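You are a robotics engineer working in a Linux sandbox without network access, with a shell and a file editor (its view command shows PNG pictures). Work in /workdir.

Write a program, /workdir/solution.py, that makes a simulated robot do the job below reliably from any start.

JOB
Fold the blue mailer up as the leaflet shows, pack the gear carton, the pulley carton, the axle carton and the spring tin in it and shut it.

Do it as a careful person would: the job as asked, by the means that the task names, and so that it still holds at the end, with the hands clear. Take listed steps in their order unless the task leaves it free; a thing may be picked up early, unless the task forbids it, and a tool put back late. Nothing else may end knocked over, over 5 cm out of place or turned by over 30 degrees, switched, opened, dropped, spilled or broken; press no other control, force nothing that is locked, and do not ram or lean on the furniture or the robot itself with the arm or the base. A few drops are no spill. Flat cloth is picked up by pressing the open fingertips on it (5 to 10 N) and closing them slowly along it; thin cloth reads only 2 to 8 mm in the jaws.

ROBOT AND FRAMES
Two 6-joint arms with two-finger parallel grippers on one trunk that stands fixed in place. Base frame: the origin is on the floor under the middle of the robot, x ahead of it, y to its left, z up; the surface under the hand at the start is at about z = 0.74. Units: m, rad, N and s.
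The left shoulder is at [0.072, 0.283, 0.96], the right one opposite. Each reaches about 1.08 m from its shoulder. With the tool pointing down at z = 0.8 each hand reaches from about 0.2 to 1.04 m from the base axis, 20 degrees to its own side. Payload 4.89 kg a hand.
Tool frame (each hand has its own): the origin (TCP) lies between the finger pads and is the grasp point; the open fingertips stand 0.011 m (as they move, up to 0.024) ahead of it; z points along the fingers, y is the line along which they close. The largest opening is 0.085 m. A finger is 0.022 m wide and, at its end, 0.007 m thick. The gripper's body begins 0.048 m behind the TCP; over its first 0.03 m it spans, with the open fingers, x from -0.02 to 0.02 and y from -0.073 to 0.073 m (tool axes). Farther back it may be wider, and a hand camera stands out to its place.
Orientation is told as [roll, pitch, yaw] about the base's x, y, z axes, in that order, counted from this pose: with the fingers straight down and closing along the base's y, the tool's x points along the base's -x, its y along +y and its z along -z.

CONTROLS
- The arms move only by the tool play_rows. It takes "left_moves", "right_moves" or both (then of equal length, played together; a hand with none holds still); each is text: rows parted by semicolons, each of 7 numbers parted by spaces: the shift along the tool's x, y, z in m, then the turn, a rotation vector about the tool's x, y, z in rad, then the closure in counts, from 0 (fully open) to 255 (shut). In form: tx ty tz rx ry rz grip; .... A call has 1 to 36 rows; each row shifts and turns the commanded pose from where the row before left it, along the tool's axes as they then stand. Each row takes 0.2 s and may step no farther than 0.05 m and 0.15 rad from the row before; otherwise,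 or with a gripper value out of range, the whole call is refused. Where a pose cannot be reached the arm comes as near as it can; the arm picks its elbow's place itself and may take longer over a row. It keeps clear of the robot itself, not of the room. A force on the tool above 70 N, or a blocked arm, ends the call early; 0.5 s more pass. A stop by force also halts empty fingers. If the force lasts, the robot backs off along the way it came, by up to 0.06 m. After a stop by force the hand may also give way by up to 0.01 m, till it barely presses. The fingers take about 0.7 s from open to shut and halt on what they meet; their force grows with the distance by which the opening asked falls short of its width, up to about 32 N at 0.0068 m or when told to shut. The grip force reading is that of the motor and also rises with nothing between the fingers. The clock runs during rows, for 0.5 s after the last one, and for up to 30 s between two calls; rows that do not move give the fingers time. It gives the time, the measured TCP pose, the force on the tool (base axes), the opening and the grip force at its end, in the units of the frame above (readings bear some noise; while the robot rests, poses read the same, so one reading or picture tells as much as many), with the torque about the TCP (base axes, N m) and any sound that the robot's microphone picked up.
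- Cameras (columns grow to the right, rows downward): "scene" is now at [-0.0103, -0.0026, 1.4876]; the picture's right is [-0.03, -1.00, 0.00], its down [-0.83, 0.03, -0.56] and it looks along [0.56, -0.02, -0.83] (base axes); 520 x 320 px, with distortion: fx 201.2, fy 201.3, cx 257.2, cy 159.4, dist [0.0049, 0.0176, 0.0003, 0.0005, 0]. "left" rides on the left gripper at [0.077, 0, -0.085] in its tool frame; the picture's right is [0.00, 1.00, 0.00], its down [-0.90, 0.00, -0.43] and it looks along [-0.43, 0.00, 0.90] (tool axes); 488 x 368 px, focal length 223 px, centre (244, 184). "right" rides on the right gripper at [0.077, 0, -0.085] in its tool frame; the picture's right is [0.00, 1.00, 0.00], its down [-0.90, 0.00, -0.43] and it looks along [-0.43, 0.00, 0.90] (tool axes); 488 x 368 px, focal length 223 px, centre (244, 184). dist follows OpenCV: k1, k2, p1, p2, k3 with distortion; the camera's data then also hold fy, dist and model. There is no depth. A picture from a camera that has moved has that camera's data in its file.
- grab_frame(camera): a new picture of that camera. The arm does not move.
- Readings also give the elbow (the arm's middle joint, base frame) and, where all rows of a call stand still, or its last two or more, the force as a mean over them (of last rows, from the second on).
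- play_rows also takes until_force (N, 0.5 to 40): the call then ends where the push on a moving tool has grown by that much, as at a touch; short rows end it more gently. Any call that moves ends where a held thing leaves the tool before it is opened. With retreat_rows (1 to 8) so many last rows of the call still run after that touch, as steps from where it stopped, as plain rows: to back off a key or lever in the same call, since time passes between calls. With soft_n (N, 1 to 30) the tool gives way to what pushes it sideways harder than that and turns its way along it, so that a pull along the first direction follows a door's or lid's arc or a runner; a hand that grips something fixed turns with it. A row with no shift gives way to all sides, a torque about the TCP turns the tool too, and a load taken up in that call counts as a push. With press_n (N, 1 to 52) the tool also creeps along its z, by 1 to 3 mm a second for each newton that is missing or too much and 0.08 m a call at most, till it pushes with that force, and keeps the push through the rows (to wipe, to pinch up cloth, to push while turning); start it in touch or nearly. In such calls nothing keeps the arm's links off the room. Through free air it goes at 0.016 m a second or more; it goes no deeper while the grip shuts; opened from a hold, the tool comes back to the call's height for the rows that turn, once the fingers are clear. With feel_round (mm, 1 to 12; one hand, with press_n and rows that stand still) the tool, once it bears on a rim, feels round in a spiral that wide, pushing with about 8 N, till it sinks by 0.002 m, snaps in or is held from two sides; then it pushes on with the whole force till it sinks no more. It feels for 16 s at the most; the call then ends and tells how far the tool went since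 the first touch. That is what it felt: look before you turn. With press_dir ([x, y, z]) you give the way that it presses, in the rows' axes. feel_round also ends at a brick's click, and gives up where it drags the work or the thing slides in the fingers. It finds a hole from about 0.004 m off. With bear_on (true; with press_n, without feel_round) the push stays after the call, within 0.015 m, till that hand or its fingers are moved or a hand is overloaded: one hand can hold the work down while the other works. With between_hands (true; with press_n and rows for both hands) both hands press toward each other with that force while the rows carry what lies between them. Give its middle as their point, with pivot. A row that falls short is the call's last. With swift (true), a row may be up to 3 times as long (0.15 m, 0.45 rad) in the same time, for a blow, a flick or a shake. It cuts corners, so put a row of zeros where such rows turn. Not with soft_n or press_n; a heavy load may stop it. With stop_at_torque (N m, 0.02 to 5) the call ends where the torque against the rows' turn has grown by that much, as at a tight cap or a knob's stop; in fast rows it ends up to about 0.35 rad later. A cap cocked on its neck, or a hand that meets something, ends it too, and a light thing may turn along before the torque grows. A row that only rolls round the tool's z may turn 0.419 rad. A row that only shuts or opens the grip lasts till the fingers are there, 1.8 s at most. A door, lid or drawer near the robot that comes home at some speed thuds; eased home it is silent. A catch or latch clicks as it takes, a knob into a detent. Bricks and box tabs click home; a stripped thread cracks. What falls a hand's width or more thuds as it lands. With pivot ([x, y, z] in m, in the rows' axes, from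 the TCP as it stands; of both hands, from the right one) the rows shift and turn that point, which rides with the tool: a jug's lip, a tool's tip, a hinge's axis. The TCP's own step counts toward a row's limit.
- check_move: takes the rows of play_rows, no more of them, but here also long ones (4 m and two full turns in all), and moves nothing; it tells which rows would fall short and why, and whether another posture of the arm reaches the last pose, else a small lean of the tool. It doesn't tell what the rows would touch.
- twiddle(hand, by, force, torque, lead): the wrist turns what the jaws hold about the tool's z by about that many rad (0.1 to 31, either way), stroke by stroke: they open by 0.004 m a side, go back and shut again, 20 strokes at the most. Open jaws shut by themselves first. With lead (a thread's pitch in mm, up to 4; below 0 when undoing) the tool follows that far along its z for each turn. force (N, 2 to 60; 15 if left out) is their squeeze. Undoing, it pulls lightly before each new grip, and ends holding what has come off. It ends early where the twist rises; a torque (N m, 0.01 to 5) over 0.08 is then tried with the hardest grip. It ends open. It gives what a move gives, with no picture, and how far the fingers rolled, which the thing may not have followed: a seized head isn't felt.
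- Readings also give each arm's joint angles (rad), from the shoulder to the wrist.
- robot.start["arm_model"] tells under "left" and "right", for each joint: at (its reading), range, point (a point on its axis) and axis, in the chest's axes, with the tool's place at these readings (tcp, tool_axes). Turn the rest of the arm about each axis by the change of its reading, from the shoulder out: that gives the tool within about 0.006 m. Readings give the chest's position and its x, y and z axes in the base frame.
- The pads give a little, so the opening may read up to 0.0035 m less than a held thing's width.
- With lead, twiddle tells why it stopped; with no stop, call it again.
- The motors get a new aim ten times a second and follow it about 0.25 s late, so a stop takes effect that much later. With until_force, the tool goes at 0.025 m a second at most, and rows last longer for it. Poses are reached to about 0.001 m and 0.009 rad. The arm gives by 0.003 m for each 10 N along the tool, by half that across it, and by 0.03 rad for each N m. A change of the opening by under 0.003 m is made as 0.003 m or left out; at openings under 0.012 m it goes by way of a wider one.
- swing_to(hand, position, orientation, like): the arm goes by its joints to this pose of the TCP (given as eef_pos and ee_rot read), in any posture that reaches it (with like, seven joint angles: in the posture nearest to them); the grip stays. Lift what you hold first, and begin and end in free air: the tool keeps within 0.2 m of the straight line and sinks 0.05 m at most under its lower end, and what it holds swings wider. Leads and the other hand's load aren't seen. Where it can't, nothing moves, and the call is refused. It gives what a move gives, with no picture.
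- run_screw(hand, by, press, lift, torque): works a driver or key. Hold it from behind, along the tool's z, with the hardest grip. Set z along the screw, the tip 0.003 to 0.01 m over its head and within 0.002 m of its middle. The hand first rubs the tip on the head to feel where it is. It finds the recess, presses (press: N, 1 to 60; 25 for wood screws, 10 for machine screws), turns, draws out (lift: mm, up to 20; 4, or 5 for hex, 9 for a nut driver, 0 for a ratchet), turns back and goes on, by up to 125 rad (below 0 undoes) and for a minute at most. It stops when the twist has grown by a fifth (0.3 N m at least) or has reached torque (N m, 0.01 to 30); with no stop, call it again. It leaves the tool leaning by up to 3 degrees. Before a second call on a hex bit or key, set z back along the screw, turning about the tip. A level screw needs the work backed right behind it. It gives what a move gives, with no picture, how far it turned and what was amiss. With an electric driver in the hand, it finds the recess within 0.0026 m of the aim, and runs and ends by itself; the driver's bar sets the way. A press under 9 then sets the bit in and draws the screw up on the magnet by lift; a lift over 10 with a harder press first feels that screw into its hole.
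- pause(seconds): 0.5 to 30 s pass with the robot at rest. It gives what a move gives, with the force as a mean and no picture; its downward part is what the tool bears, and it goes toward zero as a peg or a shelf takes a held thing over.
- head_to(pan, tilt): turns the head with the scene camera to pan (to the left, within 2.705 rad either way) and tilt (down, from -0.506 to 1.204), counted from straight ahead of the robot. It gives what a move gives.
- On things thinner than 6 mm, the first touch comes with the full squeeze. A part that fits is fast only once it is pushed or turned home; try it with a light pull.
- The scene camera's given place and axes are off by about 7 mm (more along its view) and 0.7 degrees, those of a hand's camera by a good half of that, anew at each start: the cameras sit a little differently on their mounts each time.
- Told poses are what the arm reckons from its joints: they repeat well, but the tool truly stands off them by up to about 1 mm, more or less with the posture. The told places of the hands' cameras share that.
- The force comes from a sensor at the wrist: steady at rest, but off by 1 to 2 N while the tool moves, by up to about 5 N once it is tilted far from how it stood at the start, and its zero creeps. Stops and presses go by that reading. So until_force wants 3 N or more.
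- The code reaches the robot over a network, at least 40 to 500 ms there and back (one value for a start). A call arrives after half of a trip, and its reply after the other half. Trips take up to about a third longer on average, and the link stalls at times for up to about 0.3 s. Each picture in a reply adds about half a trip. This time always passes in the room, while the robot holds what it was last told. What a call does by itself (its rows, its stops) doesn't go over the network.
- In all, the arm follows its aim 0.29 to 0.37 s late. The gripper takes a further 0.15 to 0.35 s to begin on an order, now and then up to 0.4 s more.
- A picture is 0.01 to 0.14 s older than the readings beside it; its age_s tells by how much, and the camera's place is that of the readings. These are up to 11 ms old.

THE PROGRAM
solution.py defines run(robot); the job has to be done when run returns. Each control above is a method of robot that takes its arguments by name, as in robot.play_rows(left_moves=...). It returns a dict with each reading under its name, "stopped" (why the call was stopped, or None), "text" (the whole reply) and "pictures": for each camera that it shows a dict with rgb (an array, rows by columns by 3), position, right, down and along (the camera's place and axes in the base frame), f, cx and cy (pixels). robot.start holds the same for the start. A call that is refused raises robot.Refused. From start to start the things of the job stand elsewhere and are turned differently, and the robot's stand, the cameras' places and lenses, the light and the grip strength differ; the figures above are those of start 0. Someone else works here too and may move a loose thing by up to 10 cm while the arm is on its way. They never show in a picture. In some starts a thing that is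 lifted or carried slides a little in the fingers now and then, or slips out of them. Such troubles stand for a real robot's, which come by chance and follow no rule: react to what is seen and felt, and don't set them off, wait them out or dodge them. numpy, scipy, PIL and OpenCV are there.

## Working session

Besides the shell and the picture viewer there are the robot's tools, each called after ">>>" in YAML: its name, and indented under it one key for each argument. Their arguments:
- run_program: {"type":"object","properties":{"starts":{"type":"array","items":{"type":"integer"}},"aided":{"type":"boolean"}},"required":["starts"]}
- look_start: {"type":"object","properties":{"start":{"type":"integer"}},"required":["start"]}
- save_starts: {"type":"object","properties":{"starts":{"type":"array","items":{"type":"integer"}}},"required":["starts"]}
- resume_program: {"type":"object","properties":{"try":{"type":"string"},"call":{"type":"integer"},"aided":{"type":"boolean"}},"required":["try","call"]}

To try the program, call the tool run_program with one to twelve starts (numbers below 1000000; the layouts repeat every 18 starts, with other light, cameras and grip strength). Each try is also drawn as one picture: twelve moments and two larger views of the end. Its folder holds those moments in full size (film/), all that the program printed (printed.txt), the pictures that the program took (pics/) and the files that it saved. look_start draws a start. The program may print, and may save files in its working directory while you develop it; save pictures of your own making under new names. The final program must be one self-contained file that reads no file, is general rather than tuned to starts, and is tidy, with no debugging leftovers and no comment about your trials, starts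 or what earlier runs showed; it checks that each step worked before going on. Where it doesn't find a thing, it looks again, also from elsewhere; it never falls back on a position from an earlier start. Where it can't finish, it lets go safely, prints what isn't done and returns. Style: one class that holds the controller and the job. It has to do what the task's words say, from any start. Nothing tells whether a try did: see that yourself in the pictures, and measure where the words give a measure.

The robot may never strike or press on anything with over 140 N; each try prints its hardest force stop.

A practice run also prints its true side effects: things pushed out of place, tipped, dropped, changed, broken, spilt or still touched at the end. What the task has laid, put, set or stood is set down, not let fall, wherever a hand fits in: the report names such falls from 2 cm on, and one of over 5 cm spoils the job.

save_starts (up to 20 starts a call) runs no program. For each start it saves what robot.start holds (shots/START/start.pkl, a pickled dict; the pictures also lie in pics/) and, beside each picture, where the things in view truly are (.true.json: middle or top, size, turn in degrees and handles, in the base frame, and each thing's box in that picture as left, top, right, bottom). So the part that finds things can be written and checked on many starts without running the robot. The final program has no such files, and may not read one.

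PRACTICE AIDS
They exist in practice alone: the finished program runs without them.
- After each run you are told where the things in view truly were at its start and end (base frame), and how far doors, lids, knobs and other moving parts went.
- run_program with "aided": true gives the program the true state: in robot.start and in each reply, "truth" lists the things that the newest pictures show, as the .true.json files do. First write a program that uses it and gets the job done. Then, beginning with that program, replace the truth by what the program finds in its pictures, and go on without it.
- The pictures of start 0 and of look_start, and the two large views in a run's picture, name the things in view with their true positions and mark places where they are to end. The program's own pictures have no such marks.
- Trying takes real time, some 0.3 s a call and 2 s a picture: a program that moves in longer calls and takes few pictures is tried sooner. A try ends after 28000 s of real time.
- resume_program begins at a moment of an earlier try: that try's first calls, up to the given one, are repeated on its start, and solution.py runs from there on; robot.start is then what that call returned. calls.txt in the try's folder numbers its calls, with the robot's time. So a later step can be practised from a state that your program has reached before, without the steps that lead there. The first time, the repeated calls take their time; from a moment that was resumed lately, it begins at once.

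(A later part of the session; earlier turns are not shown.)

```bash
cd /workdir; python3 -c "import mujoco;print(mujoco.__version__)"; python3 - <<'E'
import json,glob
for s in range(18):
    for f in glob.glob(f'shots/{s}/pics/*.true.json'):
        for t in json.load(open(f))['things']:
            if 'leaflet' in t['name'] or 'table' in t['name'] or 'bench' in t['name']: print(s,t)
E
cat > solution.py <<'E'
import numpy as np, cv2
from scipy.spatial.transform import Rotation as Rot
R0=np.diag([-1.,1,-1])
def rpy(R): return Rot.from_matrix(R@R0).as_euler('xyz')
def run(robot):
    print(robot.start.keys())
    print([m for m in dir(robot) if not m.startswith('_')])
    # leaflet in start 3
    c=np.array([0.899,0.163,0.873]); a=np.radians(-45)
    ex=np.array([np.cos(a),np.sin(a),0]); ey=np.array([-np.sin(a),np.cos(a),0]); ez=np.array([0,0,1.])
    up=np.cos(0.45)*ez+np.sin(0.45)*ey; n=np.cross(ex,up)
    Rc=np.array([[0,1,0],[-0.903,0,-0.43],[-0.43,0,0.903]]).T
    for u,v,d in [(0,0,0.30),(-0.13,0.07,0.17),(0,0.07,0.17),(0.13,0.07,0.17),(0.13,0.0,0.17),(0,0,0.17),(-0.13,0.0,0.17),(-0.13,-0.06,0.17),(0,-0.06,0.17),(0.13,-0.06,0.17)]:
        t=c+u*ex+v*up
        W=np.array([ex,-up,-n]).T
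        R=W@Rc.T
        R=Rot.from_matrix(R).as_matrix()
        p=t+n*d-R@np.array([0.077,0,-0.085])
        try:
            r=robot.swing_to(hand='left',position=list(p),orientation=list(rpy(R)))
            print(r['text'])
            r=robot.grab_frame(camera='left')
            print(r['text'],r.keys())
        except robot.Refused as e: print('refused',e)
E
```

```text
3.10.0
3 {'name': 'leaflet', 'centre': [0.899, 0.163, 0.873], 'size': [0.42, 0.193, 0.265], 'yaw': -45.0, 'tilt': 0, 'foot_top_z': [0.74, 1.005], 'box': [193, -2, 301, 114]}
3 {'name': 'leaflet', 'centre': [0.899, 0.163, 0.873], 'size': [0.42, 0.193, 0.265], 'yaw': -45.0, 'tilt': 0, 'foot_top_z': [0.74, 1.005], 'box': [357, 149, 488, 368]}
3 {'name': 'leaflet', 'centre': [0.899, 0.163, 0.873], 'size': [0.42, 0.193, 0.265], 'yaw': -45.0, 'tilt': 0, 'foot_top_z': [0.74, 1.005], 'box': [86, 127, 341, 368]}
4 {'name': 'leaflet', 'centre': [0.799, -0.14, 0.873], 'size': [0.42, 0.193, 0.265], 'yaw': -91.0, 'tilt': 0, 'foot_top_z': [0.74, 1.005], 'box': [156, -3, 281, 93]}
4 {'name': 'leaflet', 'centre': [0.799, -0.14, 0.873], 'size': [0.42, 0.193, 0.265], 'yaw': -91.0, 'tilt': 0, 'foot_top_z': [0.74, 1.005], 'box': [119, 204, 436, 368]}
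4 {'name': 'leaflet', 'centre': [0.799, -0.14, 0.873], 'size': [0.42, 0.193, 0.265], 'yaw': -91.0, 'tilt': 0, 'foot_top_z': [0.74, 1.005], 'box': [0, 140, 120, 315]}
6 {'name': 'leaflet', 'centre': [0.891, 0.233, 0.873], 'size': [0.42, 0.193, 0.265], 'yaw': -45.0, 'tilt': 0, 'foot_top_z': [0.74, 1.005], 'box': [104, -3, 234, 114]}
6 {'name': 'leaflet', 'centre': [0.891, 0.233, 0.873], 'size': [0.42, 0.193, 0.265], 'yaw': -45.0, 'tilt': 0, 'foot_top_z': [0.74, 1.005], 'box': [293, 188, 488, 368]}
6 {'name': 'leaflet', 'centre': [0.891, 0.233, 0.873], 'size': [0.42, 0.193, 0.265], 'yaw': -45.0, 'tilt': 0, 'foot_top_z': [0.74, 1.005], 'box': [121, 151, 361, 368]}
7 {'name': 'leaflet', 'centre': [0.849, -0.205, 0.873], 'size': [0.42, 0.193, 0.265], 'yaw': -90.0, 'tilt': 0, 'foot_top_z': [0.74, 1.005], 'box': [220, 11, 332, 102]}
7 {'name': 'leaflet', 'centre': [0.849, -0.205, 0.873], 'size': [0.42, 0.193, 0.265], 'yaw': -90.0, 'tilt': 0, 'foot_top_z': [0.74, 1.005], 'box': [149, 167, 488, 368]}
7 {'name': 'leaflet', 'centre': [0.849, -0.205, 0.873], 'size': [0.42, 0.193, 0.265], 'yaw': -90.0, 'tilt': 0, 'foot_top_z': [0.74, 1.005], 'box': [0, 201, 120, 313]}
8 {'name': 'leaflet', 'centre': [0.792, -0.182, 0.873], 'size': [0.42, 0.193, 0.265], 'yaw': -90.0, 'tilt': 0, 'foot_top_z': [0.74, 1.005], 'box': [188, -2, 317, 83]}
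8 {'name': 'leaflet', 'centre': [0.792, -0.182, 0.873], 'size': [0.42, 0.193, 0.265], 'yaw': -90.0, 'tilt': 0, 'foot_top_z': [0.74, 1.005], 'box': [161, 143, 488, 353]}
8 {'name': 'leaflet', 'centre': [0.792, -0.182, 0.873], 'size': [0.42, 0.193, 0.265], 'yaw': -90.0, 'tilt': 0, 'foot_top_z': [0.74, 1.005], 'box': [0, 152, 121, 308]}
9 {'name': 'leaflet', 'centre': [0.922, 0.208, 0.873], 'size': [0.42, 0.193, 0.265], 'yaw': -45.0, 'tilt': 0, 'foot_top_z': [0.74, 1.005], 'box': [185, 17, 273, 113]}
9 {'name': 'leaflet', 'centre': [0.922, 0.208, 0.873], 'size': [0.42, 0.193, 0.265], 'yaw': -45.0, 'tilt': 0, 'foot_top_z': [0.74, 1.005], 'box': [316, 208, 488, 368]}
9 {'name': 'leaflet', 'centre': [0.922, 0.208, 0.873], 'size': [0.42, 0.193, 0.265], 'yaw': -45.0, 'tilt': 0, 'foot_top_z': [0.74, 1.005], 'box': [121, 153, 356, 368]}
12 {'name': 'leaflet', 'centre': [0.916, 0.135, 0.873], 'size': [0.42, 0.193, 0.265], 'yaw': -45.0, 'tilt': 0, 'foot_top_z': [0.74, 1.005], 'box': [152, 1, 259, 119]}
12 {'name': 'leaflet', 'centre': [0.916, 0.135, 0.873], 'size': [0.42, 0.193, 0.265], 'yaw': -45.0, 'tilt': 0, 'foot_top_z': [0.74, 1.005], 'box': [388, 223, 488, 327]}
12 {'name': 'leaflet', 'centre': [0.916, 0.135, 0.873], 'size': [0.42, 0.193, 0.265], 'yaw': -45.0, 'tilt': 0, 'foot_top_z': [0.74, 1.005], 'box': [124, 144, 359, 368]}
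13 {'name': 'leaflet', 'centre': [0.886, -0.162, 0.873], 'size': [0.42, 0.193, 0.265], 'yaw': -93.0, 'tilt': 0, 'foot_top_z': [0.74, 1.005], 'box': [239, 41, 341, 114]}
13 {'name': 'leaflet', 'centre': [0.886, -0.162, 0.873], 'size': [0.42, 0.193, 0.265], 'yaw': -93.0, 'tilt': 0, 'foot_top_z': [0.74, 1.005], 'box': [225, 182, 488, 368]}
13 {'name': 'leaflet', 'centre': [0.886, -0.162, 0.873], 'size': [0.42, 0.193, 0.265], 'yaw': -93.0, 'tilt': 0, 'foot_top_z': [0.74, 1.005], 'box': [0, 182, 152, 368]}
14 {'name': 'leaflet', 'centre': [0.774, -0.093, 0.873], 'size': [0.42, 0.193, 0.265], 'yaw': -87.0, 'tilt': 0, 'foot_top_z': [0.74, 1.005], 'box': [217, 12, 341, 104]}
14 {'name': 'leaflet', 'centre': [0.774, -0.093, 0.873], 'size': [0.42, 0.193, 0.265], 'yaw': -87.0, 'tilt': 0, 'foot_top_z': [0.74, 1.005], 'box': [172, 107, 488, 368]}
14 {'name': 'leaflet', 'centre': [0.774, -0.093, 0.873], 'size': [0.42, 0.193, 0.265], 'yaw': -87.0, 'tilt': 0, 'foot_top_z': [0.74, 1.005], 'box': [0, 198, 206, 368]}
15 {'name': 'leaflet', 'centre': [0.796, -0.183, 0.873], 'size': [0.42, 0.193, 0.265], 'yaw': -89.0, 'tilt': 0, 'foot_top_z': [0.74, 1.005], 'box': [214, 0, 325, 95]}
15 {'name': 'leaflet', 'centre': [0.796, -0.183, 0.873], 'size': [0.42, 0.193, 0.265], 'yaw': -89.0, 'tilt': 0, 'foot_top_z': [0.74, 1.005], 'box': [139, 209, 424, 368]}
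15 {'name': 'leaflet', 'centre': [0.796, -0.183, 0.873], 'size': [0.42, 0.193, 0.265], 'yaw': -89.0, 'tilt': 0, 'foot_top_z': [0.74, 1.005], 'box': [0, 197, 150, 368]}
17 {'name': 'leaflet', 'centre': [0.831, 0.212, 0.873], 'size': [0.42, 0.193, 0.265], 'yaw': -41.0, 'tilt': 0, 'foot_top_z': [0.74, 1.005], 'box': [156, 38, 259, 143]}
17 {'name': 'leaflet', 'centre': [0.831, 0.212, 0.873], 'size': [0.42, 0.193, 0.265], 'yaw': -41.0, 'tilt': 0, 'foot_top_z': [0.74, 1.005], 'box': [378, 194, 488, 360]}
17 {'name': 'leaflet', 'centre': [0.831, 0.212, 0.873], 'size': [0.42, 0.193, 0.265], 'yaw': -41.0, 'tilt': 0, 'foot_top_z': [0.74, 1.005], 'box': [120, 118, 424, 368]}
```

View /workdir/shots/3/pics/000_left.png

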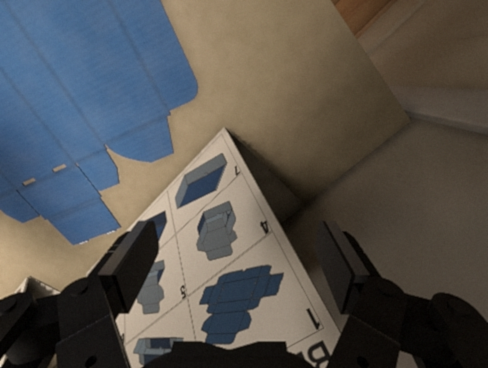

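```bash
cd /workdir; cat > solution.py <<'E'
import numpy as np, cv2
from scipy.spatial.transform import Rotation as Rot
R0=np.diag([-1.,1,-1])
def rpy(R): return Rot.from_matrix(R@R0).as_euler('xyz')
def run(robot):
    print(robot.start.keys())
    print([m for m in dir(robot) if not m.startswith('_')])
    c=np.array([0.899,0.163,0.873]); a=np.radians(-45)
    ex=np.array([np.cos(a),np.sin(a),0]); ey=np.array([-np.sin(a),np.cos(a),0]); ez=np.array([0,0,1.])
    c=c-0.03*ey
    up=np.cos(0.47)*ez+np.sin(0.47)*ey; n=np.cross(ex,up)
    Rc=np.array([[0,1,0],[-0.903,0,-0.43],[-0.43,0,0.903]]).T
    def go(p,R,hand='left'):
        try:
            r=robot.swing_to(hand=hand,position=list(p),orientation=list(rpy(R)))
            print(r['text'])
            r=robot.grab_frame(camera=hand)
            print(r['text'],r.keys())
        except robot.Refused as e: print('refused',e)
    robot.swing_to(hand='right',position=[0.45,-0.55,1.05],orientation=[0,0,0])
    for u,v,d in [(0,0.04,0.30),(-0.13,0.09,0.16),(0,0.09,0.16),(0.13,0.09,0.16),(0.13,0.02,0.16),(0,0.02,0.16),(-0.13,0.02,0.16),(-0.13,-0.04,0.17),(0,-0.04,0.17),(0.13,-0.04,0.17)]:
        t=c+u*ex+v*up
        W=np.array([-ex,up,-n]).T
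        R=W@Rc.T
        R=Rot.from_matrix(R).as_matrix()
        p=t+n*d-R@np.array([0.077,0,-0.085])
        go(p,R)
    m=np.array([0.668,-0.099,0.741]);a=np.radians(22)
    ex=np.array([np.cos(a),np.sin(a),0]); ey=np.array([-np.sin(a),np.cos(a),0])
    R=Rot.from_euler('xyz',[0,0.44,a]).as_matrix()@R0
    for u,v,d in [(0.06,0.08,0.42),(-0.12,0.2,0.19),(-0.12,0,0.19),(-0.12,-0.08,0.19),(0.03,-0.08,0.19),(0.17,-0.06,0.19),(0.17,0.06,0.19),(0.03,0.06,0.19),(0.05,0.22,0.19)]:
        go(m+u*ex+v*ey+d*ez-R@np.array([0.077,0,-0.085]),R)
E
```

```text
(no output)
```

>>> run_program:
  starts: [3]
  aided: true

```text
start 3: the program ran to its end; ended at 38 s after 33 calls; force stops 0; side effects: none; picture: runs/003_start3/film.png
truly, at the start (base frame, m): blue mailer middle [0.668, -0.099, 0.741], turned 22.0 degrees; gear carton middle [0.365, -0.037, 0.749], turned -176.0 degrees; blue mailer inside top [0.666, -0.096, 0.743], turned 22.0 degrees; pulley carton middle [0.336, 0.098, 0.749], turned 85.0 degrees; axle carton middle [0.393, 0.141, 0.748], turned -47.0 degrees; spring tin middle [0.476, 0.205, 0.749], turned -178.0 degrees; leaflet middle [0.899, 0.163, 0.873], turned -45.0 degrees; blue mailer right lid wing middle [0.709, 0.118, 0.741], turned to 0.0 degrees (shut 90.0, open 0.0); blue mailer tuck flap middle [0.564, 0.153, 0.741], turned to -0.0 degrees (shut 90.0, open 0.0); blue mailer front wall middle [0.703, -0.185, 0.741], turned to 0.0 degrees (shut 90.0, open 0.0); blue mailer left front ear middle [0.58, -0.234, 0.741], turned to -0.0 degrees (shut 90.0, open 0.0); blue mailer lid middle [0.598, 0.071, 0.741], turned to -0.0 degrees (shut 90.0, open 0.0); blue mailer right back ear middle [0.755, 0.036, 0.741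], turned to 0.0 degrees (shut 90.0, open 0.0); blue mailer left outer wall middle [0.538, -0.152, 0.741], turned to 0.0 degrees (shut 90.0, open 0.0); blue mailer left wall top middle [0.506, -0.165, 0.741], turned to 0.0 degrees (shut 90.0, open 0.0); blue mailer right front ear middle [0.825, -0.134, 0.741], turned to -0.0 degrees (shut 90.0, open 0.0)
truly, at the end (base frame, m): blue mailer middle [0.668, -0.099, 0.741], turned 22.0 degrees; gear carton middle [0.365, -0.037, 0.749], turned -176.0 degrees; blue mailer inside top [0.666, -0.096, 0.743], turned 22.0 degrees; pulley carton middle [0.336, 0.098, 0.749], turned 85.0 degrees; axle carton middle [0.393, 0.141, 0.748], turned -47.0 degrees; spring tin middle [0.476, 0.205, 0.749], turned -178.0 degrees; blue mailer right lid wing middle [0.709, 0.118, 0.741], turned to 0.0 degrees (shut 90.0, open 0.0); blue mailer lid middle [0.598, 0.071, 0.741], turned to -0.0 degrees (shut 90.0, open 0.0); blue mailer tuck flap middle [0.564, 0.153, 0.741], turned to -0.0 degrees (shut 90.0, open 0.0); blue mailer right back ear middle [0.755, 0.036, 0.741], turned to 0.0 degrees (shut 90.0, open 0.0); blue mailer back wall middle [0.632, -0.013, 0.741], turned to -0.0 degrees (shut 90.0, open 0.0); blue mailer left lid wing middle [0.486, 0.027, 0.741], turned to 0.0 degrees (shut 90.0, open 0.0); leaflet middle [0.899, 0.163, 0.873], turned -45.0 degrees; blue mailer right outer wall middle [0.797, -0.046, 0.741], turned to 0.0 degrees (shut 90.0, open 0.0); blue mailer right wall top middle [0.829, -0.033, 0.741], turned to 0.0 degrees (shut 90.0, open 0.0); blue mailer left back ear middle [0.51, -0.065, 0.741], turned to 0.0 degrees (shut 90.0, open 0.0)
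truly, parts that move: blue mailer right lid wing turns from 90 (shut) to 0 (open) degrees: 0 at the start, 0 to 0 on the way, 0 at the end; blue mailer tuck flap turns from 90 (shut) to 0 (open) degrees: -0 at the start, -0 to -0 on the way, -0 at the end; blue mailer front wall turns from 90 (shut) to 0 (open) degrees: 0 at the start, 0 to 0 on the way, 0 at the end; blue mailer left front ear turns from 90 (shut) to 0 (open) degrees: -0 at the start, -0 to -0 on the way, -0 at the end; blue mailer lid turns from 90 (shut) to 0 (open) degrees: -0 at the start, -0 to -0 on the way, -0 at the end; blue mailer right back ear turns from 90 (shut) to 0 (open) degrees: 0 at the start, 0 to 0 on the way, 0 at the end; blue mailer left outer wall turns from 90 (shut) to 0 (open) degrees: 0 at the start, 0 to 0 on the way, 0 at the end; blue mailer left wall top turns from 90 (shut) to 0 (open) degrees: 0 at the start, 0 to 0 on the way, 0 at the end
, 1.7]
left_moment: [0.07, -0.12, -0.01]
left_gripper_width: 0.0852
left_grip_force: 0.0
left_joint angles: [0.579, 1.136, 0.0, 0.621, 1.496, 1.215, 0.918]
left_elbow: [0.379, 0.2031, 1.139]
right_eef_pos: [0.4501, -0.5502, 1.0499]
right_ee_rot: [0.0, 0.002, 0.0]
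right_wrist_force: [-0.6, -0.1, 0.2]
right_moment: [0.0, -0.08, 0.0]
right_gripper_width: 0.0852
right_grip_force: 0.1
right_joint angles: [-0.654, -0.223, 0.0, 2.007, 1.782, 1.571, -0.654]
right_elbow: [-0.0111, -0.3571, 1.3739]
chest position: [-0.0002, 0.0, 0.9602]
chest axes: [[1.0, -0.0001, 0.0], [0.0001, 1.0, 0.0001], [0.0, -0.0001, 1.0]]
head pan, tilt: [0.113, 0.976]
taken dict_keys(['stopped', 'text', 'taken', 'truth', 'pictures'])
refused it found no way there; nothing moved
refused it found no way there; nothing moved
refused it found no way there; nothing moved
time: 34.1
left_eef_pos: [0.7046, -0.0179, 0.8217]
left_ee_rot: [-0.007, 0.442, 0.387]
left_wrist_force: [-0.4, -0.3, 1.5]
left_moment: [0.1, -0.14, -0.03]
left_gripper_width: 0.0852
left_grip_force: 0.1
left_joint angles: [0.333, 1.007, 0.0, 0.855, 1.527, 1.281, 0.672]
left_elbow: [0.3971, 0.296, 1.1871]
right_eef_pos: [0.4502, -0.5495, 1.0501]
right_ee_rot: [0.0, 0.002, 0.002]
right_wrist_force: [-0.4, 0.1, -0.1]
right_moment: [0.0, -0.02, 0.0]
right_gripper_width: 0.0852
right_grip_force: 0.0
right_joint angles: [-0.653, -0.223, 0.0, 2.005, 1.78, 1.571, -0.656]
right_elbow: [-0.0111, -0.3571, 1.3739]
chest position: [-0.0001, 0.0003, 0.9602]
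chest axes: [[1.0, 0.0002, -0.0001], [-0.0002, 1.0, -0.0001], [0.0001, 0.0001, 1.0]]
head pan, tilt: [0.113, 0.976]
taken dict_keys(['stopped', 'text', 'taken', 'truth', 'pictures'])
time: 37.2
left_eef_pos: [0.6629, 0.135, 0.8217]
left_ee_rot: [-0.002, 0.438, 0.386]
left_wrist_force: [-0.3, -0.4, 1.5]
left_moment: [0.09, -0.1, -0.01]
left_gripper_width: 0.0852
left_grip_force: 0.0
left_joint angles: [0.157, 0.759, 0.0, 1.318, 1.696, 1.349, 0.499]
left_elbow: [0.3481, 0.3668, 1.2679]
right_eef_pos: [0.4502, -0.5498, 1.0505]
right_ee_rot: [0.0, 0.002, 0.0]
right_wrist_force: [-0.2, 0.5, 0.0]
right_moment: [-0.07, -0.05, 0.0]
right_gripper_width: 0.0852
right_grip_force: 0.1
right_joint angles: [-0.653, -0.223, 0.0, 2.005, 1.78, 1.571, -0.653]
right_elbow: [-0.0111, -0.3571, 1.3739]
chest position: [-0.0002, 0.0002, 0.9602]
chest axes: [[1.0, 0.0, 0.0], [0.0, 1.0, -0.0001], [0.0, 0.0001, 1.0]]
head pan, tilt: [0.113, 0.976]
taken dict_keys(['stopped', 'text', 'taken', 'truth', 'pictures'])
```

```bash
cd /workdir; ls runs/003_start3 runs/003_start3/pics | head -80; head -5 runs/003_start3/printed.txt; cat runs/003_start3/calls.txt | cut -c1-200; python3 -c "
import cv2,numpy as np,glob
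fs=sorted(glob.glob('runs/003_start3/pics/*left.png'))
print(fs)
ims=[cv2.imread(f)[::-1,::-1] for f in fs[1:]]
while len(ims)%4: ims.append(ims[0]*0)
cv2.imwrite('tmp/a.png',np.vstack([np.hstack(ims[r*4:r*4+4]) for r in range(len(ims)//4)]))
"
```

```text
runs/003_start3:
calls.txt
film
film.png
pics
printed.txt
solution.py

runs/003_start3/pics:
000_left.json
000_left.png
000_right.json
000_right.png
000_scene.json
000_scene.png
003_left.json
003_left.png
006_left.json
006_left.png
008_left.json
008_left.png
013_left.json
013_left.png
015_left.json
015_left.png
017_left.json
017_left.png
020_left.json
020_left.png
024_left.json
024_left.png
026_left.json
026_left.png
029_left.json
029_left.png
031_left.json
031_left.png
037_left.json
037_left.png
039_left.json
039_left.png
dict_keys(['stopped', 'text', 'time', 'left_eef_pos', 'left_ee_rot', 'left_wrist_force', 'left_moment', 'left_gripper_width', 'left_grip_force', 'left_joint angles', 'left_elbow', 'right_eef_pos', 'right_ee_rot', 'right_wrist_force', 'right_moment', 'right_gripper_width', 'right_grip_force', 'right_joint angles', 'right_elbow', 'chest position', 'chest axes', 'head pan, tilt', 'truth', 'pictures', 'arm_model'])
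['Refused', 'start']
time: 4.4
left_eef_pos: [0.7813, 0.045, 1.0238]
left_ee_rot: [0.007, -0.658, 0.78]
1 1.8 s swing_to
2 4.4 s swing_to
3 4.8 s grab_frame
4 6.7 s swing_to
5 7.0 s grab_frame
6 9.8 s swing_to
7 10.1 s grab_frame
8 12.2 s swing_to
9 12.6 s grab_frame
10 15.3 s swing_to
11 15.6 s grab_frame
12 17.0 s swing_to
13 17.3 s grab_frame
14 19.2 s swing_to
15 19.5 s grab_frame
16 22.8 s swing_to
17 23.3 s grab_frame
18 26.5 s swing_to
19 26.8 s grab_frame
20 28.9 s swing_to
21 29.3 s grab_frame
22 31.0 s swing_to
23 31.4 s grab_frame
24 34.1 s swing_to
25 34.5 s grab_frame
26 37.2 s swing_to
27 37.5 s grab_frame
['runs/003_start3/pics/000_left.png', 'runs/003_start3/pics/003_left.png', 'runs/003_start3/pics/006_left.png', 'runs/003_start3/pics/008_left.png', 'runs/003_start3/pics/013_left.png', 'runs/003_start3/pics/015_left.png', 'runs/003_start3/pics/017_left.png', 'runs/003_start3/pics/020_left.png', 'runs/003_start3/pics/024_left.png', 'runs/003_start3/pics/026_left.png', 'runs/003_start3/pics/029_left.png', 'runs/003_start3/pics/031_left.png', 'runs/003_start3/pics/037_left.png', 'runs/003_start3/pics/039_left.png']
```

View /workdir/tmp/a.png

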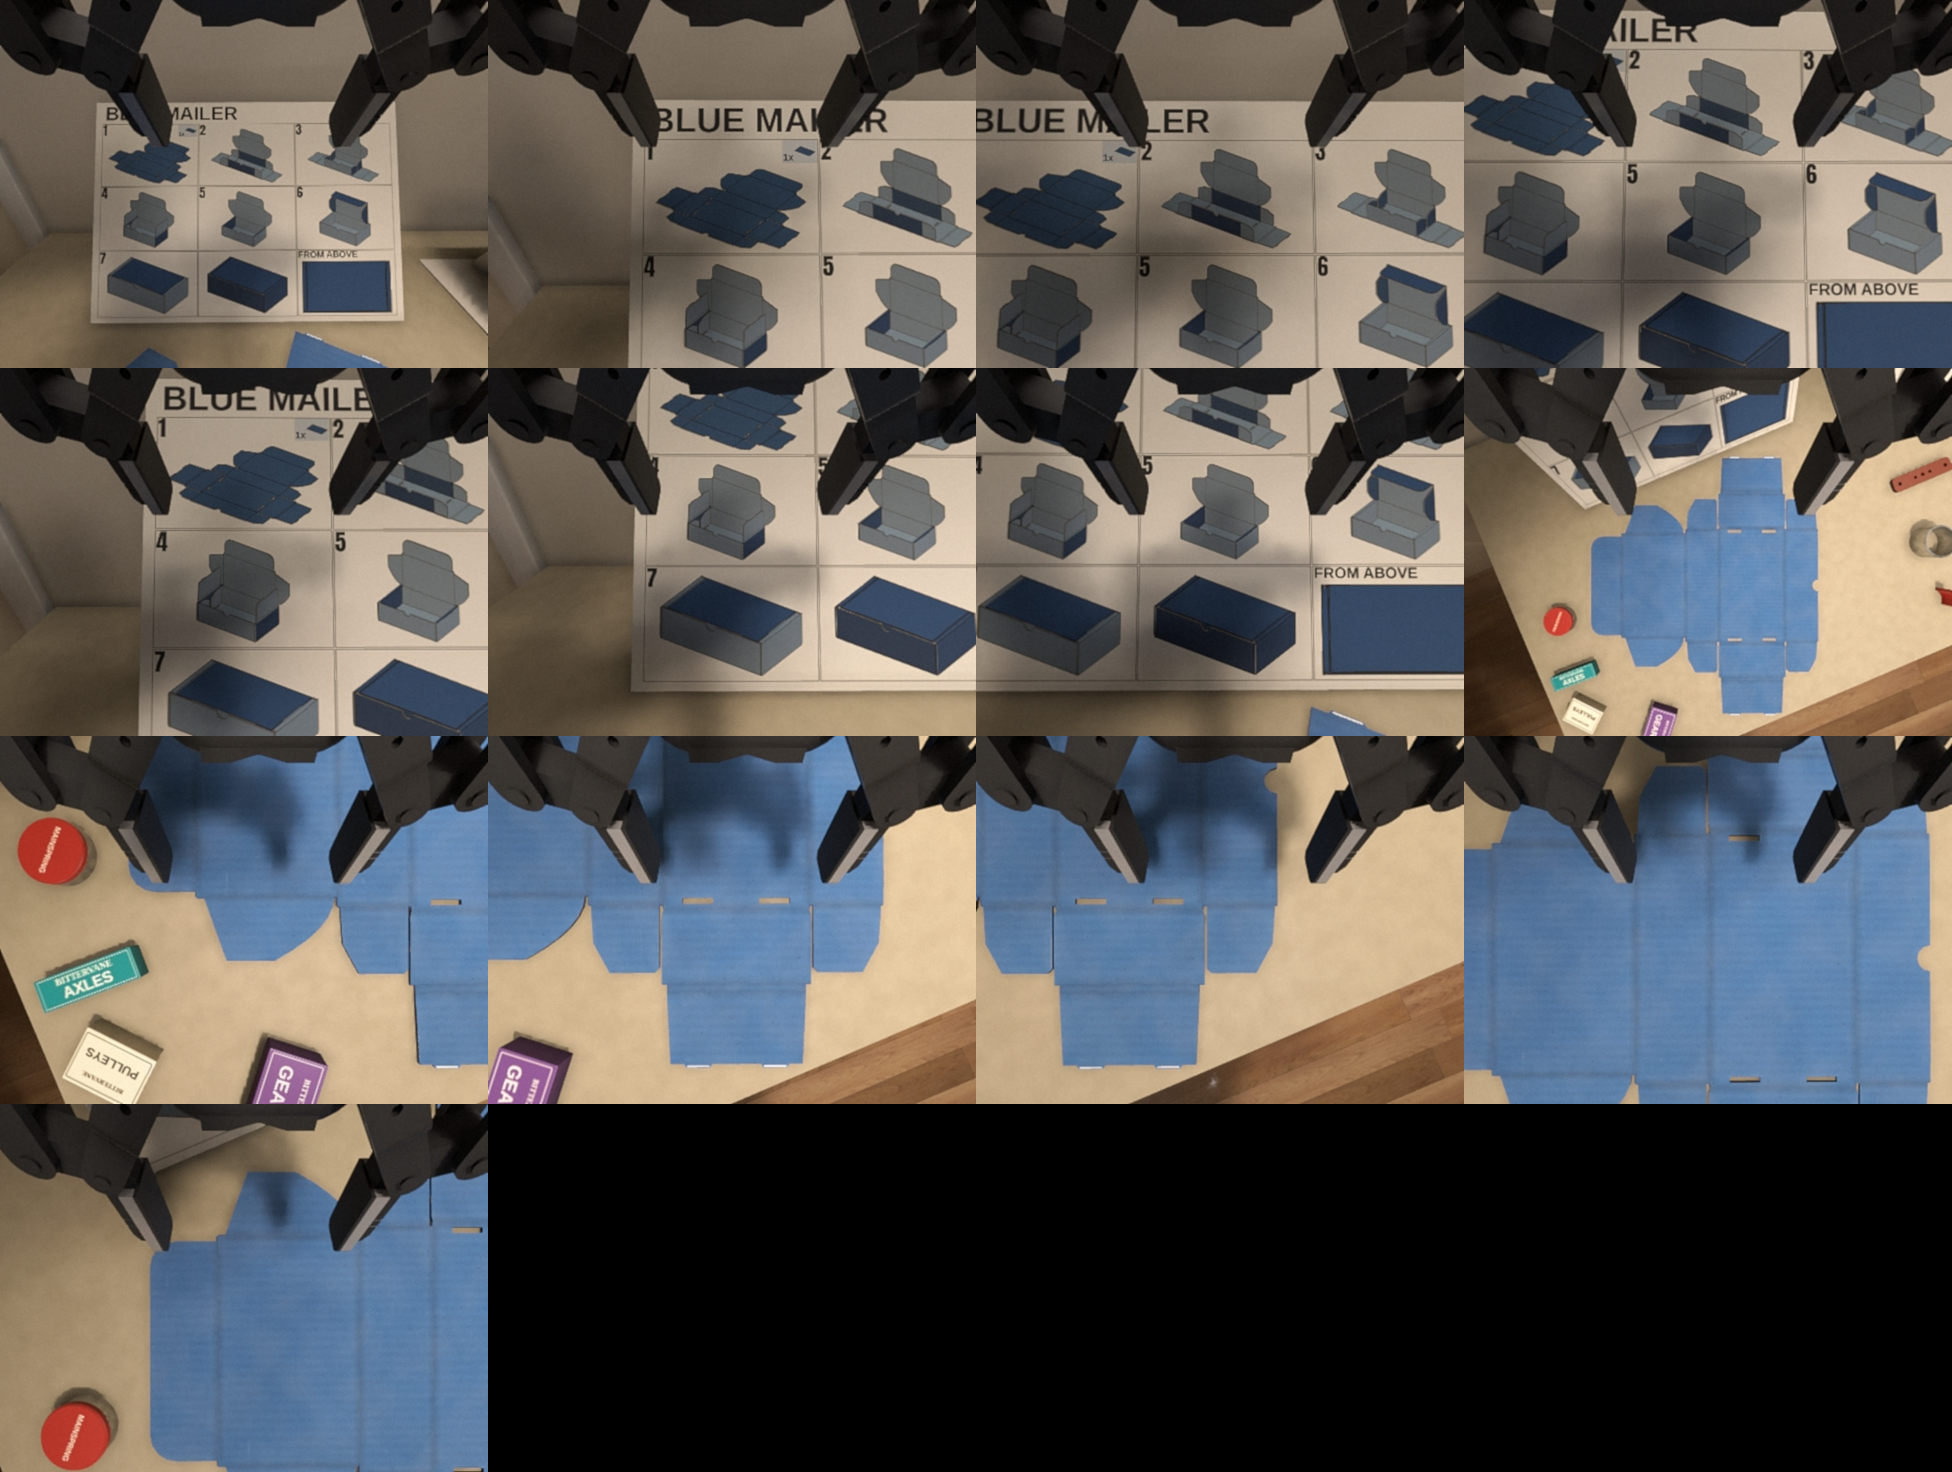

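```bash
cd /workdir; cat > tmp/rect.py <<'E'
import cv2,numpy as np,json,glob
def load(f):
    d=json.load(open(f[:-4]+'.json')); d['bgr']=cv2.imread(f); return d
def proj(d,P):
    q=(P-np.array(d['position']))@np.array([d['right'],d['down'],d['along']]).T
    return np.stack([d['cx']+d['f']*q[...,0]/q[...,2],d['cy']+d['f']*q[...,1]/q[...,2]],-1)
def rect(d,c,a,x0,x1,y0,y1,res,z):
    xs=np.arange(x0,x1,res);ys=np.arange(y1,y0,-res)
    X,Y=np.meshgrid(xs,ys)
    P=np.stack([c[0]+np.cos(a)*X-np.sin(a)*Y,c[1]+np.sin(a)*X+np.cos(a)*Y,X*0+z],-1)
    uv=proj(d,P).astype(np.float32)
    return cv2.remap(d['bgr'],uv[...,0],uv[...,1],cv2.INTER_CUBIC)
if __name__=='__main__':
    c=[0.668,-0.099];a=np.radians(22)
    def grid(im,x0,y1,res):
        for x in np.arange(-0.3,0.31,0.02):
            u=int(round((x-x0)/res)); cv2.line(im,(u,0),(u,im.shape[0]),(0,255,255),1); cv2.putText(im,'%d'%round(x*1000),(u+2,12),0,0.45,(255,255,255))
        for y in np.arange(-0.3,0.41,0.02):
            v=int(round((y1-y)/res)); cv2.line(im,(0,v),(im.shape[1],v),(0,255,255),1); cv2.putText(im,'%d'%round(y*1000),(2,v-2),0,0.45,(255,255,255))
    A=rect(load('runs/003_start3/pics/026_left.png'),c,a,-0.26,-0.06,0.04,0.32,0.00025,0.743);B=A.copy();grid(B,-0.26,0.32,0.00025)
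    A=cv2.addWeighted(A,.7,B,.3,0)
    C=rect(load('runs/003_start3/pics/029_left.png'),c,a,-0.26,-0.06,-0.14,0.14,0.00025,0.743);B=C.copy();grid(B,-0.26,0.14,0.00025)
    C=cv2.addWeighted(C,.7,B,.3,0)
    h=min(len(A),len(C))
    cv2.imwrite('tmp/a.png',np.hstack([A[:h],C[:h]]))
    a=cv2.imread('runs/003_start3/pics/008_left.png')[::-1,::-1][140:368,150:488]
    b=cv2.imread('runs/003_start3/pics/013_left.png')[::-1,::-1][140:368,0:338+150]
    cv2.imwrite('tmp/b.png',cv2.resize(np.vstack([np.hstack([a,np.zeros((228,150,3),np.uint8)]),b]),None,fx=3,fy=3,interpolation=cv2.INTER_CUBIC))
E
python3 tmp/rect.py
```

```text
(no output)
```

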